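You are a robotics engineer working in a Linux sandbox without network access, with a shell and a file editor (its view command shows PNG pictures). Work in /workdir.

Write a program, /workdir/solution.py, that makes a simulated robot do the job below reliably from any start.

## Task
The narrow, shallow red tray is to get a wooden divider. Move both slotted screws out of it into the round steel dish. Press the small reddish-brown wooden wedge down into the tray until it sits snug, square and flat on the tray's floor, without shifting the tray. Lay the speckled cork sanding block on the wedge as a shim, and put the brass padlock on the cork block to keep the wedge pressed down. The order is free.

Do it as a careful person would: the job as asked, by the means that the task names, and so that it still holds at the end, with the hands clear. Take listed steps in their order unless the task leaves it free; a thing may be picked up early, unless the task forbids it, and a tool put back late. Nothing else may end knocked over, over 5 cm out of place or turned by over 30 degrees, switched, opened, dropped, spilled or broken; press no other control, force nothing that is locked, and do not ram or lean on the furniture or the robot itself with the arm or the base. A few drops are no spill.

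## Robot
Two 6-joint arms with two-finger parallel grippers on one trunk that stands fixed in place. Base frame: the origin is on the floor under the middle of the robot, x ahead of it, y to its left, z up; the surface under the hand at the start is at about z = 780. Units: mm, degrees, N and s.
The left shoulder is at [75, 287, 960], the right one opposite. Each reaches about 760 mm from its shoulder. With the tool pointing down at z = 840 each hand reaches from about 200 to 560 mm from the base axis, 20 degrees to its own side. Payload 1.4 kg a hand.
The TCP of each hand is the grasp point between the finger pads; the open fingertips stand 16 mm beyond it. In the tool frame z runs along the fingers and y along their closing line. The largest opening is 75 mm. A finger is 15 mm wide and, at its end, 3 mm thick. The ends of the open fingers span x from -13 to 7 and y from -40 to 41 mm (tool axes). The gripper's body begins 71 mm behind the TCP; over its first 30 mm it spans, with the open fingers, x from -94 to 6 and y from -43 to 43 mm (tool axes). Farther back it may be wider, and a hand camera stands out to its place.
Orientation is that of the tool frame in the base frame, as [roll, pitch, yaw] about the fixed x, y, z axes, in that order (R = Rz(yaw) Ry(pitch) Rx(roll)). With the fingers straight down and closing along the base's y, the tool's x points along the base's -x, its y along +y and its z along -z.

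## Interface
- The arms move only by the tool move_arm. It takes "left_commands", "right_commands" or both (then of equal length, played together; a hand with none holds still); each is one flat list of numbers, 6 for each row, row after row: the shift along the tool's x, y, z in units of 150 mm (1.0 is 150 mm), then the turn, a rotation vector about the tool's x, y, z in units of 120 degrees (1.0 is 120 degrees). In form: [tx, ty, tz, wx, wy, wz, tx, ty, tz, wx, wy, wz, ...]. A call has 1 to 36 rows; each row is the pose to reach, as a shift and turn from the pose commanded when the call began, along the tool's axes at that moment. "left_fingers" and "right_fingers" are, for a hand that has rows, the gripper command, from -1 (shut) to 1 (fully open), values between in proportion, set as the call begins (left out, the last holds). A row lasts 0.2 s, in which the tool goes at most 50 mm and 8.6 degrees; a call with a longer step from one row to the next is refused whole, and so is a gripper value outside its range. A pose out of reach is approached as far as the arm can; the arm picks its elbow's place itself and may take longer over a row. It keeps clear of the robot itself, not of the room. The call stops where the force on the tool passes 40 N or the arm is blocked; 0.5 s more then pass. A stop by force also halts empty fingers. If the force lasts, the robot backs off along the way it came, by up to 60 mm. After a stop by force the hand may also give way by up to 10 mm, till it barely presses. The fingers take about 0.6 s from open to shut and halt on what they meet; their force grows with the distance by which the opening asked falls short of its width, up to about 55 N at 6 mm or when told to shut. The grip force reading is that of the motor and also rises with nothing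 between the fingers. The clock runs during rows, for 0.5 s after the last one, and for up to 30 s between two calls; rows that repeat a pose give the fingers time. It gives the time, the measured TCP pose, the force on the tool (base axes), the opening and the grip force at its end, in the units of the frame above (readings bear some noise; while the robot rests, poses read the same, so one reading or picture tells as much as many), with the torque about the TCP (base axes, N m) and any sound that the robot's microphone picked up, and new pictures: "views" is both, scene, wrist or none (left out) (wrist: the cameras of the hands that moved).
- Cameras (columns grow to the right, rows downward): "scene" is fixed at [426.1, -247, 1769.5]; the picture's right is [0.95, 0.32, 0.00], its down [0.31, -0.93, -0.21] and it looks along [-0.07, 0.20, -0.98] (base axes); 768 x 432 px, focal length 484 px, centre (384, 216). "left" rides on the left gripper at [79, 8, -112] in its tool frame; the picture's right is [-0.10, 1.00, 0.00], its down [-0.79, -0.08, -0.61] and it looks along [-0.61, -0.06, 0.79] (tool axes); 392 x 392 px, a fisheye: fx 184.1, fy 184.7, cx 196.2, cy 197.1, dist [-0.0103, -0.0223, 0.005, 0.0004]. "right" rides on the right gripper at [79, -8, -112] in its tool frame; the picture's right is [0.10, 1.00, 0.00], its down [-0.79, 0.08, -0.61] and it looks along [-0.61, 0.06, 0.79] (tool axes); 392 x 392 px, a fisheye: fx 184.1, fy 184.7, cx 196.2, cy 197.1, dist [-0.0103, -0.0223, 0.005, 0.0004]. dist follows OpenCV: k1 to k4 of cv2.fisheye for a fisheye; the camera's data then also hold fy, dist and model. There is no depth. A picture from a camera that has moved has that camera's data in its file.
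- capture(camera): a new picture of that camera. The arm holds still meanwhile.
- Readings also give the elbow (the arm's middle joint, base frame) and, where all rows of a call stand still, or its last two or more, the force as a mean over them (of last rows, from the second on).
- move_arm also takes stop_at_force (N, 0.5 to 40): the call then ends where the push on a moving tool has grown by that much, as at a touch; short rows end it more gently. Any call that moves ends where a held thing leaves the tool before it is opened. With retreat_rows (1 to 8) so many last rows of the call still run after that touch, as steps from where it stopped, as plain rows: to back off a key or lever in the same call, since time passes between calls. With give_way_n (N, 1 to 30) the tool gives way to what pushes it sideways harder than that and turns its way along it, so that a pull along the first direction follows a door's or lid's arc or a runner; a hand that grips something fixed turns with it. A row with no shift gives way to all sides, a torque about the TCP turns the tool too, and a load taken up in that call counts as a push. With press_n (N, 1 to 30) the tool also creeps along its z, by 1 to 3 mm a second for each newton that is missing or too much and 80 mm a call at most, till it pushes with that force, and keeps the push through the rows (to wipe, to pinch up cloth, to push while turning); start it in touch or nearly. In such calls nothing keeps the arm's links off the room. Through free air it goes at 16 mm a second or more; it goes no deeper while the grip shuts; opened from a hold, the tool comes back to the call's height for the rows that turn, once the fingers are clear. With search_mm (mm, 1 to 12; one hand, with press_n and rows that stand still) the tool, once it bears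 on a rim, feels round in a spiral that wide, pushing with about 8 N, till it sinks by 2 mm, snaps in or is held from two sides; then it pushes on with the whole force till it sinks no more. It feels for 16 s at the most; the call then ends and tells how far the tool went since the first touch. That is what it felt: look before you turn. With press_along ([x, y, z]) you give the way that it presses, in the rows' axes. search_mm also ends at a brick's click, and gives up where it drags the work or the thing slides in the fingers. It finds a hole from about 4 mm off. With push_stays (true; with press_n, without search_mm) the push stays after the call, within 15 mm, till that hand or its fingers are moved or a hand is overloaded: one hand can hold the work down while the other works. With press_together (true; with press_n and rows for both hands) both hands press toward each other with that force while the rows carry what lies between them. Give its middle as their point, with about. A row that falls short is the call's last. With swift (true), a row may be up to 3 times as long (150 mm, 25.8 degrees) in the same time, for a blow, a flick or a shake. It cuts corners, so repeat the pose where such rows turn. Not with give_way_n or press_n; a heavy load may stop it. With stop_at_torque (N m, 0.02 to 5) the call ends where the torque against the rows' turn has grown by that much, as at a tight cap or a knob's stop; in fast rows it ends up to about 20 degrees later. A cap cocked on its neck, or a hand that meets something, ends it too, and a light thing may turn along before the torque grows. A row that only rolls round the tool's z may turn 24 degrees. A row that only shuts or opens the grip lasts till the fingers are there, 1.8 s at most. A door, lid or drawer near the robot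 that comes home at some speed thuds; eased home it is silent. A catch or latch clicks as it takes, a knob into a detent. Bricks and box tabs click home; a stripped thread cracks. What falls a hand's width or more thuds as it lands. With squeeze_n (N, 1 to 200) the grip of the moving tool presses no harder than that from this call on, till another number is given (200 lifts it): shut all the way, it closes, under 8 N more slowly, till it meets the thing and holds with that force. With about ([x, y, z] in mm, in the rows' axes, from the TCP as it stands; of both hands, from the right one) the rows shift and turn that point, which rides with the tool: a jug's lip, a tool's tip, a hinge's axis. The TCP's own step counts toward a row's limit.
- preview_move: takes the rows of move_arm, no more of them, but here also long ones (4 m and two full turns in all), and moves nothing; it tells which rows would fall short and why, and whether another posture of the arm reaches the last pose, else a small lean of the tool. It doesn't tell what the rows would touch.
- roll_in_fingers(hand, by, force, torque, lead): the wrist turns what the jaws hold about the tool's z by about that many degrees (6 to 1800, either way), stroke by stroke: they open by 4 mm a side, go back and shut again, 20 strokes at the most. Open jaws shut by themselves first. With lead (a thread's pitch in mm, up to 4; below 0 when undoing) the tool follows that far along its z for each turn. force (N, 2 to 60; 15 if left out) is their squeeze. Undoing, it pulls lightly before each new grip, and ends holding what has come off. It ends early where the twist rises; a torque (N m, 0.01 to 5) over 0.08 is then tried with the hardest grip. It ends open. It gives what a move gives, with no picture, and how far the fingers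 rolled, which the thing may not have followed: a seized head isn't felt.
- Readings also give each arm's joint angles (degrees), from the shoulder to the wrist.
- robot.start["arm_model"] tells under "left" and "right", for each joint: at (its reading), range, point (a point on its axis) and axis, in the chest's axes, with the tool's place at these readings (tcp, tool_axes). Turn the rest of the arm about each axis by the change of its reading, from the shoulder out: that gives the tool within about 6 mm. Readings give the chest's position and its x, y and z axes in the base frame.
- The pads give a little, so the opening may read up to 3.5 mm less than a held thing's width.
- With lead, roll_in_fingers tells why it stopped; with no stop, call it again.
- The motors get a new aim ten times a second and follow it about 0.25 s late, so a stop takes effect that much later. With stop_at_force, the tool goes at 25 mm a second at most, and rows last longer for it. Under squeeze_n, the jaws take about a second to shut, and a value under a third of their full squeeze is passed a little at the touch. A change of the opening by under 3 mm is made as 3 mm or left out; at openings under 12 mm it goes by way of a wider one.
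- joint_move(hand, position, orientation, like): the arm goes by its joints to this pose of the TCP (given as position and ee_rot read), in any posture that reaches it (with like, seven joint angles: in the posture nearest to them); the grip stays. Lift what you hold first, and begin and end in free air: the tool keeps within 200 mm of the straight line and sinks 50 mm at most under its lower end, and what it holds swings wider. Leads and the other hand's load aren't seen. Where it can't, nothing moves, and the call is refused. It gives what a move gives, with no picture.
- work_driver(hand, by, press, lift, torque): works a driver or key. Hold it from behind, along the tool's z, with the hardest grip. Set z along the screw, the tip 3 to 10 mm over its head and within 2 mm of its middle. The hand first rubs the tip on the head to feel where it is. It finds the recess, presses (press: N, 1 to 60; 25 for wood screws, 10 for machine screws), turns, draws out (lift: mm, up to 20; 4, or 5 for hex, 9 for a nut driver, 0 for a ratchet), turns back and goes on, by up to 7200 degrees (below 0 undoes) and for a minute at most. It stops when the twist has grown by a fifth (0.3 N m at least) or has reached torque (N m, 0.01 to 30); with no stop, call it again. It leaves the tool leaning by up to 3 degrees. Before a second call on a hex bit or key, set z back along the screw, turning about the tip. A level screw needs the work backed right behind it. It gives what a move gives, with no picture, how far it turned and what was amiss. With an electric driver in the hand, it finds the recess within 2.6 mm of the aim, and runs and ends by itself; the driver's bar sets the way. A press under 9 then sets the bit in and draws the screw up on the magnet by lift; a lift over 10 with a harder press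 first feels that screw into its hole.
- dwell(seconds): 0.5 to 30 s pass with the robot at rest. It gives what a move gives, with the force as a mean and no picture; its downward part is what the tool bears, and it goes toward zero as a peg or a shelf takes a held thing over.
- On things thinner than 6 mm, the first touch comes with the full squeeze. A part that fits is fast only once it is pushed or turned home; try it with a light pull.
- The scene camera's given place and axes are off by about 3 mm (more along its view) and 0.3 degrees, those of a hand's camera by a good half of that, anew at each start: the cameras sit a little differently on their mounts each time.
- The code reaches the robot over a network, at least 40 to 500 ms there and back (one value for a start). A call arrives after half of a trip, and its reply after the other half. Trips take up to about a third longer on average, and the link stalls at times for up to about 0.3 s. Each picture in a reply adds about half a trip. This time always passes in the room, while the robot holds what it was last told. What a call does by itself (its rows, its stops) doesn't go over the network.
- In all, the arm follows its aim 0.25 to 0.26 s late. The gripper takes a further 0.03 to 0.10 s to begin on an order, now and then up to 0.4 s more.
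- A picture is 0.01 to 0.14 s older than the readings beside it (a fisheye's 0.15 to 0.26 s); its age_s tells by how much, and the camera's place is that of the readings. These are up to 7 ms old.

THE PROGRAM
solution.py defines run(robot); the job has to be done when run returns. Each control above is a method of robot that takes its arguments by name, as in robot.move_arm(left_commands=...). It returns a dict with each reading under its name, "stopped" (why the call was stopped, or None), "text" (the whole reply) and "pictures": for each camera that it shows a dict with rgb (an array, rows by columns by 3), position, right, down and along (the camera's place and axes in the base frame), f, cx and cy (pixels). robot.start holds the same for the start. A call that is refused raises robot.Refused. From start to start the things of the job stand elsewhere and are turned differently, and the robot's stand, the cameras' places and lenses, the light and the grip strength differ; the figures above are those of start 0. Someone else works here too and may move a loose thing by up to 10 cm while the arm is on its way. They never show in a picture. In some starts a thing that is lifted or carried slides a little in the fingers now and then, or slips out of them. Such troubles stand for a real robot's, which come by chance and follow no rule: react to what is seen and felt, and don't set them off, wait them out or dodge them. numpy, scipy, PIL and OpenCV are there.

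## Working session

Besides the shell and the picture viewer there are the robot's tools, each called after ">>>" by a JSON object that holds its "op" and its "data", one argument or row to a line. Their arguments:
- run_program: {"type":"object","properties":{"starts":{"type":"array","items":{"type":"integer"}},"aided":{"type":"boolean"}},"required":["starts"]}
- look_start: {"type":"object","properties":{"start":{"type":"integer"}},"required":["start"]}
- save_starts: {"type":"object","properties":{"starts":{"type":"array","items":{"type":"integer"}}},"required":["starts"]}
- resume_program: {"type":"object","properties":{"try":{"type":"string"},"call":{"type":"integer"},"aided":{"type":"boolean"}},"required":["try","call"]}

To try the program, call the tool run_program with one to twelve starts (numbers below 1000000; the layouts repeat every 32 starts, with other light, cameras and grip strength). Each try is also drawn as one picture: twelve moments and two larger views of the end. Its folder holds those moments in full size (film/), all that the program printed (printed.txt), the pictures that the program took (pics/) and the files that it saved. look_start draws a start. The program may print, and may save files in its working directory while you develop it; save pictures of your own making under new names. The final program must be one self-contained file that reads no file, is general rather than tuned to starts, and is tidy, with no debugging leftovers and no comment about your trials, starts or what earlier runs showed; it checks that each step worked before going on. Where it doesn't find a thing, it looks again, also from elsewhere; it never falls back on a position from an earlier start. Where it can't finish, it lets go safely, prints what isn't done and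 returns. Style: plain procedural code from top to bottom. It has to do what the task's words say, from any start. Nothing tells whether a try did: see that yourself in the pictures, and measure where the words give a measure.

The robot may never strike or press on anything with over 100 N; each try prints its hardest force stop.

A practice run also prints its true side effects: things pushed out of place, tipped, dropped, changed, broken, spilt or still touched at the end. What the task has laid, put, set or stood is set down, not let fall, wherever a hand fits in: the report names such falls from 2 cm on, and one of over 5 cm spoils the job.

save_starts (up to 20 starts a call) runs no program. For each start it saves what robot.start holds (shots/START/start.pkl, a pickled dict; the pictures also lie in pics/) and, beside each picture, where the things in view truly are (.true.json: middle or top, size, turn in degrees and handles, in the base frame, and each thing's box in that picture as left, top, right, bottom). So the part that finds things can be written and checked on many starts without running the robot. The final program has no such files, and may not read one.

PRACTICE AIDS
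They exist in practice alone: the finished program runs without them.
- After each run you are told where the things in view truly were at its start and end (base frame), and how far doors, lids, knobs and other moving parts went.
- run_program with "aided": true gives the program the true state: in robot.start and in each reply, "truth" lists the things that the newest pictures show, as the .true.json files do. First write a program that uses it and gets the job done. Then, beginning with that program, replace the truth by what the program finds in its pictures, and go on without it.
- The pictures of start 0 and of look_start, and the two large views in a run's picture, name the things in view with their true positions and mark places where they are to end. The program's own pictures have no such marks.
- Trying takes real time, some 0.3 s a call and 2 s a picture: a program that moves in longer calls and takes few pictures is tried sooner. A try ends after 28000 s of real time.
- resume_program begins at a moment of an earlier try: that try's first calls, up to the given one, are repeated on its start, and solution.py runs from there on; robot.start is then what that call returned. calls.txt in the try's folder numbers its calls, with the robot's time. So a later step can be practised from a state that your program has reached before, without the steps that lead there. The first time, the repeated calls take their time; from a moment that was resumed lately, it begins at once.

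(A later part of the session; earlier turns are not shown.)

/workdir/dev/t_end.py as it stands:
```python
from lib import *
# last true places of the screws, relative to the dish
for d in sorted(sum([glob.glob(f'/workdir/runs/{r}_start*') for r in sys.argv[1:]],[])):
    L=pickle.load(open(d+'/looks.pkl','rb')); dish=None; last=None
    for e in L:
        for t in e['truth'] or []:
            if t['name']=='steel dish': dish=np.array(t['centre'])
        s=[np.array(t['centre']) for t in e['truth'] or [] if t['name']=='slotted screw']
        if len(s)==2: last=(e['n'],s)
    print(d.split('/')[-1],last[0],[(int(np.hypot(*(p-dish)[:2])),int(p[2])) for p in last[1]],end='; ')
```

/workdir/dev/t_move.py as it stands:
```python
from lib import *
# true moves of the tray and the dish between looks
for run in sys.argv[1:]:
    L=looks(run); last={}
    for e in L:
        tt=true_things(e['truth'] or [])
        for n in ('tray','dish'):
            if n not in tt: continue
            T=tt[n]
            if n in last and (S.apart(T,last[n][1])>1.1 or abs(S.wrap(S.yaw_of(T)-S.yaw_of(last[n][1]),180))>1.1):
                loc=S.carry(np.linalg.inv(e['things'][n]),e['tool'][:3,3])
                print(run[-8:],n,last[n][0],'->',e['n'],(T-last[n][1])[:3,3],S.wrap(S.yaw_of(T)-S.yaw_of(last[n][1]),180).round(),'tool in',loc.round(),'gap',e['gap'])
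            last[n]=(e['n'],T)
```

>>> {"op": "run_program", "data": {
  "starts": [97,114,161,193,164,141,173,146,162,139],
  "aided": true
}}

```text
start 97: the program ran to its end; ended at 414 s after 128 calls; force stops 0; side effects: none; picture: runs/035_start97/film.png
truly, at the start (base frame, mm): slotted screw middle [648.0, -74.0, 791.0], turned 170.0 degrees; steel dish middle [624.0, 72.0, 790.0], turned -156.0 degrees; slotted screw middle [603.0, -66.0, 791.0], turned 170.0 degrees; wood offcut middle [467.0, -75.0, 789.0], turned 134.0 degrees; screw tray top [628.0, -70.0, 784.0], turned 170.0 degrees; sanding block middle [487.0, -209.0, 795.0], turned 101.0 degrees; padlock middle [433.0, 111.0, 787.0], turned -7.0 degrees; red screw tray middle [628.0, -70.0, 786.0], turned 170.0 degrees; stay nut middle [605.0, 63.0, 788.0], turned -156.0 degrees; stay nut middle [626.0, 93.0, 788.0], turned -106.0 degrees; stay nut middle [641.0, 60.0, 788.0], turned -131.0 degrees; middle bench drawer middle [540.0, 60.0, 650.0], slid to 0.0 (shut 0.0, open 328.0)
truly, at the end (base frame, mm): slotted screw middle [623.0, 80.0, 788.0], turned 78.0 degrees; steel dish middle [624.0, 72.0, 790.0], turned -156.0 degrees; slotted screw middle [602.0, 50.0, 791.0], turned -176.0 degrees; wood offcut middle [626.0, -70.0, 793.0], turned 80.0 degrees; screw tray top [628.0, -70.0, 784.0], turned 170.0 degrees; sanding block middle [627.0, -73.0, 817.0], turned 19.0 degrees; padlock middle [631.0, -72.0, 839.0], turned -71.0 degrees; right bench drawer middle [540.0, -434.0, 650.0], slid to 0.0 (shut 0.0, open 328.0)
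truly, parts that move: middle bench drawer slides from 0 (shut) to 328 (open) mm: 0 at the start, 0 to 0 on the way, 0 at the end; right bench drawer slides from 0 (shut) to 328 (open) mm: 0 at the start, 0 to 0 on the way, 0 at the end; near latch rod of the blue locker door slides from 0 (shut) to 16 (open) mm: 0 at the start, 0 to 0 on the way, 0 at the end; left bench drawer slides from 0 (shut) to 328 (open) mm: 0 at the start, 0 to 0 on the way, 0 at the end; latch spindle of the blue locker door turns from 0 (shut) to 60 (open) degrees: 0 at the start, 0 to 0 on the way, 0 at the end
The job is done.
calls 128 t 413.5

start 114: the program ran to its end; ended at 320 s after 97 calls; force stops 0; side effects: none; picture: runs/035_start114/film.png
truly, at the start (base frame, mm): slotted screw middle [622.0, 30.0, 791.0], turned -156.0 degrees; steel dish middle [568.0, 170.0, 790.0], turned 9.0 degrees; slotted screw middle [581.0, 12.0, 791.0], turned -156.0 degrees; wood offcut middle [413.0, -80.0, 789.0], turned -77.0 degrees; screw tray top [604.0, 22.0, 784.0], turned -156.0 degrees; sanding block middle [577.0, -178.0, 795.0], turned 76.0 degrees; padlock middle [415.0, 137.0, 787.0], turned 137.0 degrees; stay nut middle [561.0, 150.0, 788.0], turned 59.0 degrees; stay nut middle [555.0, 186.0, 788.0], turned 34.0 degrees; stay nut middle [589.0, 173.0, 788.0], turned 9.0 degrees; red screw tray middle [604.0, 22.0, 786.0], turned -156.0 degrees; middle bench drawer middle [540.0, 160.0, 650.0], slid to 0.0 (shut 0.0, open 328.0)
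truly, at the end (base frame, mm): slotted screw middle [564.0, 167.0, 787.0], turned -121.0 degrees; steel dish middle [568.0, 170.0, 790.0], turned 9.0 degrees; wood offcut middle [604.0, 20.0, 793.0], turned -67.0 degrees; screw tray top [604.0, 22.0, 784.0], turned -156.0 degrees; sanding block middle [608.0, 25.0, 817.0], turned 24.0 degrees; padlock middle [599.0, 25.0, 839.0], turned 70.0 degrees; stay nut middle [555.0, 186.0, 788.0], turned 34.0 degrees; narrow cupboard door middle [355.0, -808.0, 748.0], turned to 86.0 degrees (shut 0.0, open 88.0); right bench drawer middle [540.0, -334.0, 650.0], slid to 0.0 (shut 0.0, open 328.0)
truly, parts that move: middle bench drawer slides from 0 (shut) to 328 (open) mm: 0 at the start, 0 to 0 on the way, 0 at the end; narrow cupboard door turns from 0 (shut) to 88 (open) degrees: 86 at the start, 86 to 86 on the way, 86 at the end; near latch rod of the blue locker door slides from 0 (shut) to 16 (open) mm: 0 at the start, 0 to 0 on the way, 0 at the end; right bench drawer slides from 0 (shut) to 328 (open) mm: 0 at the start, 0 to 0 on the way, 0 at the end; latch spindle of the blue locker door turns from 0 (shut) to 60 (open) degrees: 0 at the start, 0 to 0 on the way, 0 at the end
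The job is done.
calls 97 t 320.0

start 161: the program ran to its end; ended at 402 s after 129 calls; force stops 0; side effects: none; picture: runs/035_start161/film.png
truly, at the start (base frame, mm): slotted screw middle [648.0, -74.0, 791.0], turned 170.0 degrees; steel dish middle [624.0, 72.0, 790.0], turned -156.0 degrees; slotted screw middle [603.0, -66.0, 791.0], turned 170.0 degrees; wood offcut middle [467.0, -75.0, 789.0], turned 134.0 degrees; screw tray top [628.0, -70.0, 784.0], turned 170.0 degrees; sanding block middle [487.0, -209.0, 795.0], turned 101.0 degrees; padlock middle [433.0, 111.0, 787.0], turned -7.0 degrees; stay nut middle [605.0, 63.0, 788.0], turned -156.0 degrees; stay nut middle [626.0, 93.0, 788.0], turned -106.0 degrees; stay nut middle [641.0, 60.0, 788.0], turned -131.0 degrees; red screw tray middle [628.0, -70.0, 786.0], turned 170.0 degrees; middle bench drawer middle [540.0, 60.0, 650.0], slid to 0.0 (shut 0.0, open 328.0)
truly, at the end (base frame, mm): slotted screw middle [620.0, 80.0, 787.0], turned 66.0 degrees; steel dish middle [624.0, 72.0, 790.0], turned -156.0 degrees; slotted screw middle [612.0, 52.0, 788.0], turned -165.0 degrees; wood offcut middle [629.0, -70.0, 793.0], turned 80.0 degrees; screw tray top [628.0, -70.0, 784.0], turned 170.0 degrees; sanding block middle [631.0, -72.0, 817.0], turned 19.0 degrees; padlock middle [628.0, -72.0, 839.0], turned -70.0 degrees; right bench drawer middle [540.0, -434.0, 650.0], slid to 0.0 (shut 0.0, open 328.0)
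truly, parts that move: middle bench drawer slides from 0 (shut) to 328 (open) mm: 0 at the start, 0 to 0 on the way, 0 at the end; right bench drawer slides from 0 (shut) to 328 (open) mm: 0 at the start, 0 to 0 on the way, 0 at the end; near latch rod of the blue locker door slides from 0 (shut) to 16 (open) mm: 0 at the start, 0 to 0 on the way, 0 at the end; left bench drawer slides from 0 (shut) to 328 (open) mm: 0 at the start, 0 to 0 on the way, 0 at the end; latch spindle of the blue locker door turns from 0 (shut) to 60 (open) degrees: 0 at the start, 0 to 0 on the way, 0 at the end
The job is done.
calls 129 t 402.4

start 193: the program ran to its end; ended at 334 s after 107 calls; force stops 0; side effects: none; picture: runs/035_start193/film.png
truly, at the start (base frame, mm): slotted screw middle [648.0, -74.0, 791.0], turned 170.0 degrees; steel dish middle [624.0, 72.0, 790.0], turned -156.0 degrees; wood offcut middle [467.0, -75.0, 789.0], turned 134.0 degrees; screw tray top [628.0, -70.0, 784.0], turned 170.0 degrees; sanding block middle [487.0, -209.0, 795.0], turned 101.0 degrees; padlock middle [433.0, 111.0, 787.0], turned -7.0 degrees; stay nut middle [605.0, 63.0, 788.0], turned -156.0 degrees; stay nut middle [626.0, 93.0, 788.0], turned -106.0 degrees; stay nut middle [641.0, 60.0, 788.0], turned -131.0 degrees; middle bench drawer middle [540.0, 60.0, 650.0], slid to 0.0 (shut 0.0, open 328.0); red screw tray middle [628.0, -70.0, 786.0], turned 170.0 degrees
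truly, at the end (base frame, mm): steel dish middle [624.0, 72.0, 790.0], turned -156.0 degrees; wood offcut middle [629.0, -70.0, 793.0], turned 80.0 degrees; screw tray top [628.0, -70.0, 784.0], turned 170.0 degrees; sanding block middle [632.0, -72.0, 817.0], turned 19.0 degrees; padlock middle [635.0, -71.0, 839.0], turned -70.0 degrees; right bench drawer middle [540.0, -434.0, 650.0], slid to 0.0 (shut 0.0, open 328.0)
truly, parts that move: middle bench drawer slides from 0 (shut) to 328 (open) mm: 0 at the start, 0 to 0 on the way, 0 at the end; right bench drawer slides from 0 (shut) to 328 (open) mm: 0 at the start, 0 to 0 on the way, 0 at the end; near latch rod of the blue locker door slides from 0 (shut) to 16 (open) mm: 0 at the start, 0 to 0 on the way, 0 at the end; left bench drawer slides from 0 (shut) to 328 (open) mm: 0 at the start, 0 to 0 on the way, 0 at the end; latch spindle of the blue locker door turns from 0 (shut) to 60 (open) degrees: 0 at the start, 0 to 0 on the way, 0 at the end
The job is done.
calls 107 t 333.4

start 164: the program ran to its end; ended at 404 s after 123 calls; force stops 0; side effects: none; picture: runs/035_start164/film.png
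truly, at the start (base frame, mm): steel dish middle [578.0, 251.0, 790.0], turned 179.0 degrees; wood offcut middle [458.0, -61.0, 789.0], turned 154.0 degrees; screw tray top [625.0, 14.0, 784.0], turned 163.0 degrees; sanding block middle [625.0, -156.0, 795.0], turned 27.0 degrees; padlock middle [458.0, 254.0, 787.0], turned -73.0 degrees; stay nut middle [557.0, 251.0, 788.0], turned 179.0 degrees; stay nut middle [588.0, 232.0, 788.0], turned -156.0 degrees; stay nut middle [589.0, 269.0, 788.0], turned -131.0 degrees; red screw tray middle [625.0, 14.0, 786.0], turned 163.0 degrees; middle bench drawer middle [540.0, 160.0, 650.0], slid to 0.0 (shut 0.0, open 328.0)
truly, at the end (base frame, mm): steel dish middle [578.0, 251.0, 790.0], turned 179.0 degrees; wood offcut middle [630.0, 9.0, 793.0], turned 73.0 degrees; screw tray top [627.0, 11.0, 784.0], turned 163.0 degrees; sanding block middle [634.0, 4.0, 817.0], turned 28.0 degrees; padlock middle [629.0, 5.0, 839.0], turned -109.0 degrees; stay nut middle [557.0, 251.0, 788.0], turned 179.0 degrees; stay nut middle [589.0, 269.0, 788.0], turned -131.0 degrees; stay nut middle [588.0, 232.0, 788.0], turned -156.0 degrees
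truly, parts that move: middle bench drawer slides from 0 (shut) to 328 (open) mm: 0 at the start, 0 to 0 on the way, 0 at the end; narrow cupboard door turns from 0 (shut) to 88 (open) degrees: 86 at the start, 86 to 86 on the way, 86 at the end; near latch rod of the blue locker door slides from 0 (shut) to 16 (open) mm: 0 at the start, 0 to 0 on the way, 0 at the end; right bench drawer slides from 0 (shut) to 328 (open) mm: 0 at the start, 0 to 0 on the way, 0 at the end; left bench drawer slides from 0 (shut) to 328 (open) mm: 0 at the start, 0 to 0 on the way, 0 at the end; latch spindle of the blue locker door turns from 0 (shut) to 60 (open) degrees: 0 at the start, 0 to 0 on the way, 0 at the end
The job is done.
calls 123 t 403.6

start 141: the program ran to its end; ended at 384 s after 106 calls; force stops 0; side effects: none; picture: runs/035_start141/film.png
truly, at the start (base frame, mm): slotted screw middle [620.0, -50.0, 791.0], turned 180.0 degrees; steel dish middle [634.0, 73.0, 790.0], turned 102.0 degrees; slotted screw middle [575.0, -50.0, 791.0], turned 180.0 degrees; wood offcut middle [478.0, -167.0, 789.0], turned 63.0 degrees; screw tray top [600.0, -50.0, 784.0], turned 180.0 degrees; sanding block middle [601.0, -154.0, 795.0], turned -168.0 degrees; padlock middle [493.0, 164.0, 787.0], turned -7.0 degrees; red screw tray middle [600.0, -50.0, 786.0], turned 180.0 degrees; stay nut middle [619.0, 59.0, 788.0], turned 127.0 degrees; stay nut middle [630.0, 93.0, 788.0], turned 102.0 degrees; middle bench drawer middle [540.0, 60.0, 650.0], slid to 0.0 (shut 0.0, open 328.0); stay nut middle [654.0, 67.0, 788.0], turned 152.0 degrees
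truly, at the end (base frame, mm): slotted screw middle [636.0, 83.0, 787.0], turned -68.0 degrees; steel dish middle [634.0, 73.0, 790.0], turned 102.0 degrees; slotted screw middle [626.0, 73.0, 791.0], turned -167.0 degrees; wood offcut middle [600.0, -49.0, 793.0], turned 90.0 degrees; screw tray top [601.0, -50.0, 784.0], turned 180.0 degrees; sanding block middle [600.0, -53.0, 817.0], turned 179.0 degrees; padlock middle [605.0, -51.0, 839.0], turned -89.0 degrees; right bench drawer middle [540.0, -434.0, 650.0], slid to 0.0 (shut 0.0, open 328.0); left bench drawer middle [541.0, 553.0, 650.0], slid to 0.0 (shut 0.0, open 328.0)
truly, parts that move: middle bench drawer slides from 0 (shut) to 328 (open) mm: 0 at the start, 0 to 0 on the way, 0 at the end; right bench drawer slides from 0 (shut) to 328 (open) mm: 0 at the start, 0 to 0 on the way, 0 at the end; near latch rod of the blue locker door slides from 0 (shut) to 16 (open) mm: 0 at the start, 0 to 0 on the way, 0 at the end; latch spindle of the blue locker door turns from 0 (shut) to 60 (open) degrees: 0 at the start, 0 to 0 on the way, 0 at the end; left bench drawer slides from 0 (shut) to 328 (open) mm: 0 at the start, 0 to 0 on the way, 0 at the end
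The job is done.
calls 106 t 383.7

start 173: the program ran to its end; ended at 380 s after 117 calls; force stops 0; side effects: none; picture: runs/035_start173/film.png
truly, at the start (base frame, mm): steel dish middle [634.0, 73.0, 790.0], turned 102.0 degrees; wood offcut middle [478.0, -167.0, 789.0], turned 63.0 degrees; screw tray top [600.0, -50.0, 784.0], turned 180.0 degrees; sanding block middle [601.0, -154.0, 795.0], turned -168.0 degrees; padlock middle [493.0, 164.0, 787.0], turned -7.0 degrees; red screw tray middle [600.0, -50.0, 786.0], turned 180.0 degrees; stay nut middle [619.0, 59.0, 788.0], turned 127.0 degrees; stay nut middle [630.0, 93.0, 788.0], turned 102.0 degrees; middle bench drawer middle [540.0, 60.0, 650.0], slid to 0.0 (shut 0.0, open 328.0); stay nut middle [654.0, 67.0, 788.0], turned 152.0 degrees
truly, at the end (base frame, mm): steel dish middle [634.0, 73.0, 790.0], turned 102.0 degrees; wood offcut middle [602.0, -49.0, 793.0], turned 91.0 degrees; screw tray top [600.0, -50.0, 784.0], turned 180.0 degrees; sanding block middle [604.0, -53.0, 817.0], turned -179.0 degrees; padlock middle [611.0, -50.0, 839.0], turned -90.0 degrees; right bench drawer middle [540.0, -434.0, 650.0], slid to 0.0 (shut 0.0, open 328.0); left bench drawer middle [541.0, 553.0, 650.0], slid to 0.0 (shut 0.0, open 328.0)
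truly, parts that move: middle bench drawer slides from 0 (shut) to 328 (open) mm: 0 at the start, 0 to 0 on the way, 0 at the end; right bench drawer slides from 0 (shut) to 328 (open) mm: 0 at the start, 0 to 0 on the way, 0 at the end; near latch rod of the blue locker door slides from 0 (shut) to 16 (open) mm: 0 at the start, 0 to 0 on the way, 0 at the end; left bench drawer slides from 0 (shut) to 328 (open) mm: 0 at the start, 0 to 0 on the way, 0 at the end; latch spindle of the blue locker door turns from 0 (shut) to 60 (open) degrees: 0 at the start, 0 to 0 on the way, 0 at the end
The job is done.
calls 117 t 380.1

start 146: the program ran to its end; ended at 288 s after 98 calls; force stops 0; side effects: none; picture: runs/035_start146/film.png
truly, at the start (base frame, mm): steel dish middle [568.0, 170.0, 790.0], turned 9.0 degrees; wood offcut middle [413.0, -80.0, 789.0], turned -77.0 degrees; screw tray top [604.0, 22.0, 784.0], turned -156.0 degrees; sanding block middle [577.0, -178.0, 795.0], turned 76.0 degrees; padlock middle [415.0, 137.0, 787.0], turned 137.0 degrees; stay nut middle [555.0, 186.0, 788.0], turned 34.0 degrees; stay nut middle [561.0, 150.0, 788.0], turned 59.0 degrees; stay nut middle [589.0, 173.0, 788.0], turned 9.0 degrees; red screw tray middle [604.0, 22.0, 786.0], turned -156.0 degrees; middle bench drawer middle [540.0, 160.0, 650.0], slid to 0.0 (shut 0.0, open 328.0)
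truly, at the end (base frame, mm): steel dish middle [568.0, 170.0, 790.0], turned 9.0 degrees; wood offcut middle [605.0, 21.0, 793.0], turned -66.0 degrees; screw tray top [604.0, 22.0, 784.0], turned -156.0 degrees; sanding block middle [602.0, 24.0, 817.0], turned 23.0 degrees; padlock middle [595.0, 28.0, 839.0], turned 67.0 degrees; stay nut middle [555.0, 186.0, 788.0], turned 34.0 degrees
truly, parts that move: middle bench drawer slides from 0 (shut) to 328 (open) mm: 0 at the start, 0 to 0 on the way, 0 at the end; narrow cupboard door turns from 0 (shut) to 88 (open) degrees: 86 at the start, 86 to 86 on the way, 86 at the end; near latch rod of the blue locker door slides from 0 (shut) to 16 (open) mm: 0 at the start, 0 to 0 on the way, 0 at the end; right bench drawer slides from 0 (shut) to 328 (open) mm: 0 at the start, 0 to 0 on the way, 0 at the end; latch spindle of the blue locker door turns from 0 (shut) to 60 (open) degrees: 0 at the start, 0 to 0 on the way, 0 at the end
The job is done.
calls 98 t 287.9

start 162: the program ran to its end; ended at 352 s after 101 calls; force stops 0; side effects: none; picture: runs/035_start162/film.png
truly, at the start (base frame, mm): steel dish middle [475.0, 258.0, 790.0], turned 13.0 degrees; wood offcut middle [536.0, -109.0, 789.0], turned -11.0 degrees; screw tray top [567.0, 22.0, 784.0], turned 162.0 degrees; sanding block middle [534.0, -249.0, 795.0], turned 80.0 degrees; padlock middle [378.0, 94.0, 787.0], turned -24.0 degrees; stay nut middle [469.0, 238.0, 788.0], turned 63.0 degrees; stay nut middle [461.0, 273.0, 788.0], turned 38.0 degrees; stay nut middle [496.0, 262.0, 788.0], turned 13.0 degrees; red screw tray middle [567.0, 22.0, 786.0], turned 162.0 degrees; middle bench drawer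 middle [490.0, 110.0, 650.0], slid to 0.0 (shut 0.0, open 328.0)
truly, at the end (base frame, mm): steel dish middle [475.0, 258.0, 790.0], turned 13.0 degrees; wood offcut middle [566.0, 19.0, 793.0], turned 74.0 degrees; screw tray top [567.0, 22.0, 784.0], turned 163.0 degrees; sanding block middle [567.0, 17.0, 817.0], turned 28.0 degrees; padlock middle [555.0, 17.0, 839.0], turned 73.0 degrees; stay nut middle [461.0, 273.0, 788.0], turned 38.0 degrees; stay nut middle [469.0, 238.0, 788.0], turned 63.0 degrees; stay nut middle [496.0, 262.0, 788.0], turned 13.0 degrees; right bench drawer middle [490.0, -384.0, 650.0], slid to 0.0 (shut 0.0, open 328.0); left bench drawer middle [491.0, 603.0, 650.0], slid to 0.0 (shut 0.0, open 328.0)
truly, parts that move: middle bench drawer slides from 0 (shut) to 328 (open) mm: 0 at the start, 0 to 0 on the way, 0 at the end; left bench drawer slides from 0 (shut) to 328 (open) mm: 0 at the start, 0 to 0 on the way, 0 at the end; right bench drawer slides from 0 (shut) to 328 (open) mm: 0 at the start, 0 to 0 on the way, 0 at the end; near latch rod of the blue locker door slides from 0 (shut) to 16 (open) mm: 0 at the start, 0 to 0 on the way, 0 at the end; latch spindle of the blue locker door turns from 0 (shut) to 60 (open) degrees: 0 at the start, 0 to 0 on the way, 0 at the end
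The job is done.
calls 101 t 352.1

start 139: the program ran to its end; ended at 260 s after 81 calls; force stops 0; side effects: none; picture: runs/035_start139/film.png
truly, at the start (base frame, mm): steel dish middle [647.0, 168.0, 790.0], turned 5.0 degrees; wood offcut middle [496.0, -21.0, 789.0], turned -53.0 degrees; screw tray top [598.0, 19.0, 784.0], turned -105.0 degrees; sanding block middle [519.0, -193.0, 795.0], turned 4.0 degrees; padlock middle [538.0, 212.0, 787.0], turned -5.0 degrees; red screw tray middle [598.0, 19.0, 786.0], turned -105.0 degrees; stay nut middle [635.0, 185.0, 788.0], turned 30.0 degrees; stay nut middle [638.0, 149.0, 788.0], turned 55.0 degrees; stay nut middle [668.0, 169.0, 788.0], turned 5.0 degrees
truly, at the end (base frame, mm): steel dish middle [647.0, 168.0, 790.0], turned 5.0 degrees; wood offcut middle [598.0, 17.0, 793.0], turned -14.0 degrees; screw tray top [598.0, 19.0, 784.0], turned -105.0 degrees; sanding block middle [598.0, 21.0, 817.0], turned 30.0 degrees; padlock middle [586.0, 21.0, 839.0], turned 76.0 degrees
truly, parts that move: middle bench drawer slides from 0 (shut) to 328 (open) mm: 0 at the start, 0 to 0 on the way, 0 at the end; near latch rod of the blue locker door slides from 0 (shut) to 16 (open) mm: 0 at the start, 0 to 0 on the way, 0 at the end; latch spindle of the blue locker door turns from 0 (shut) to 60 (open) degrees: 0 at the start, 0 to 0 on the way, 0 at the end; right bench drawer slides from 0 (shut) to 328 (open) mm: 0 at the start, 0 to 0 on the way, 0 at the end; left bench drawer slides from 0 (shut) to 328 (open) mm: 0 at the start, 0 to 0 on the way, 0 at the end
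The job is done.
calls 81 t 260.0
```

```bash
cd /workdir/dev; ./sm 035; python t_end.py 035; python t_move.py ../runs/035_* | tail -40
```

```text
114: scr scr wed cor pad 
139: scr scr wed cor pad 
141: scr (via) scr scr wed cor pad 
146: scr scr wed cor pad 
161: [scr too@9] scr (via) scr scr wed cor pad 
162: scr scr (via) wed wed cor pad 
164: [scr too@6] scr scr (via) wed wed cor pad 
173: [scr too@9] (via) scr scr scr wed cor pad 
193: [scr too@9] scr (via) scr scr wed cor pad 
97: [scr too@9] (via) scr scr [scr lost@48] scr wed cor pad 
035_start114 97 [(5, 787), (13, 787)]; 035_start139 80 [(9, 791), (2, 791)]; 035_start141 106 [(10, 787), (8, 791)]; 035_start146 97 [(10, 787), (8, 791)]; 035_start161 129 [(8, 787), (23, 788)]; 035_start162 81 [(6, 787), (2, 787)]; 035_start164 122 [(8, 788), (3, 787)]; 035_start173 115 [(8, 787), (10, 791)]; 035_start193 105 [(2, 791), (30, 791)]; 035_start97 128 [(8, 788), (31, 791)]; start164 tray 22 -> 24 [ 1. -2.  0.] 0.0 tool in [ 8.  3. 36.] gap 9.4
start164 tray 72 -> 76 [ 1. -1.  0.] 0.0 tool in [-9. -3. 53.] gap 0.0
```

```bash
cd /workdir; cat dev/final.sh; wc -l src/*.py
```

```text
#!/bin/bash
cd /workdir; cat src/[a-y]_*.py | grep -v '^\s*trace(' > solution.py; python -m py_compile solution.py && wc -l solution.py; grep -n "trace" solution.py; python -m pyflakes solution.py 2>/dev/null
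  157 src/a_geom.py
  387 src/b_see.py
  143 src/c_arm.py
   53 src/d_hand.py
  206 src/e_map.py
  207 src/f_plan.py
  107 src/g_move.py
  227 src/h_find.py
  194 src/i_hand.py
  136 src/j_job.py
 1817 total
```

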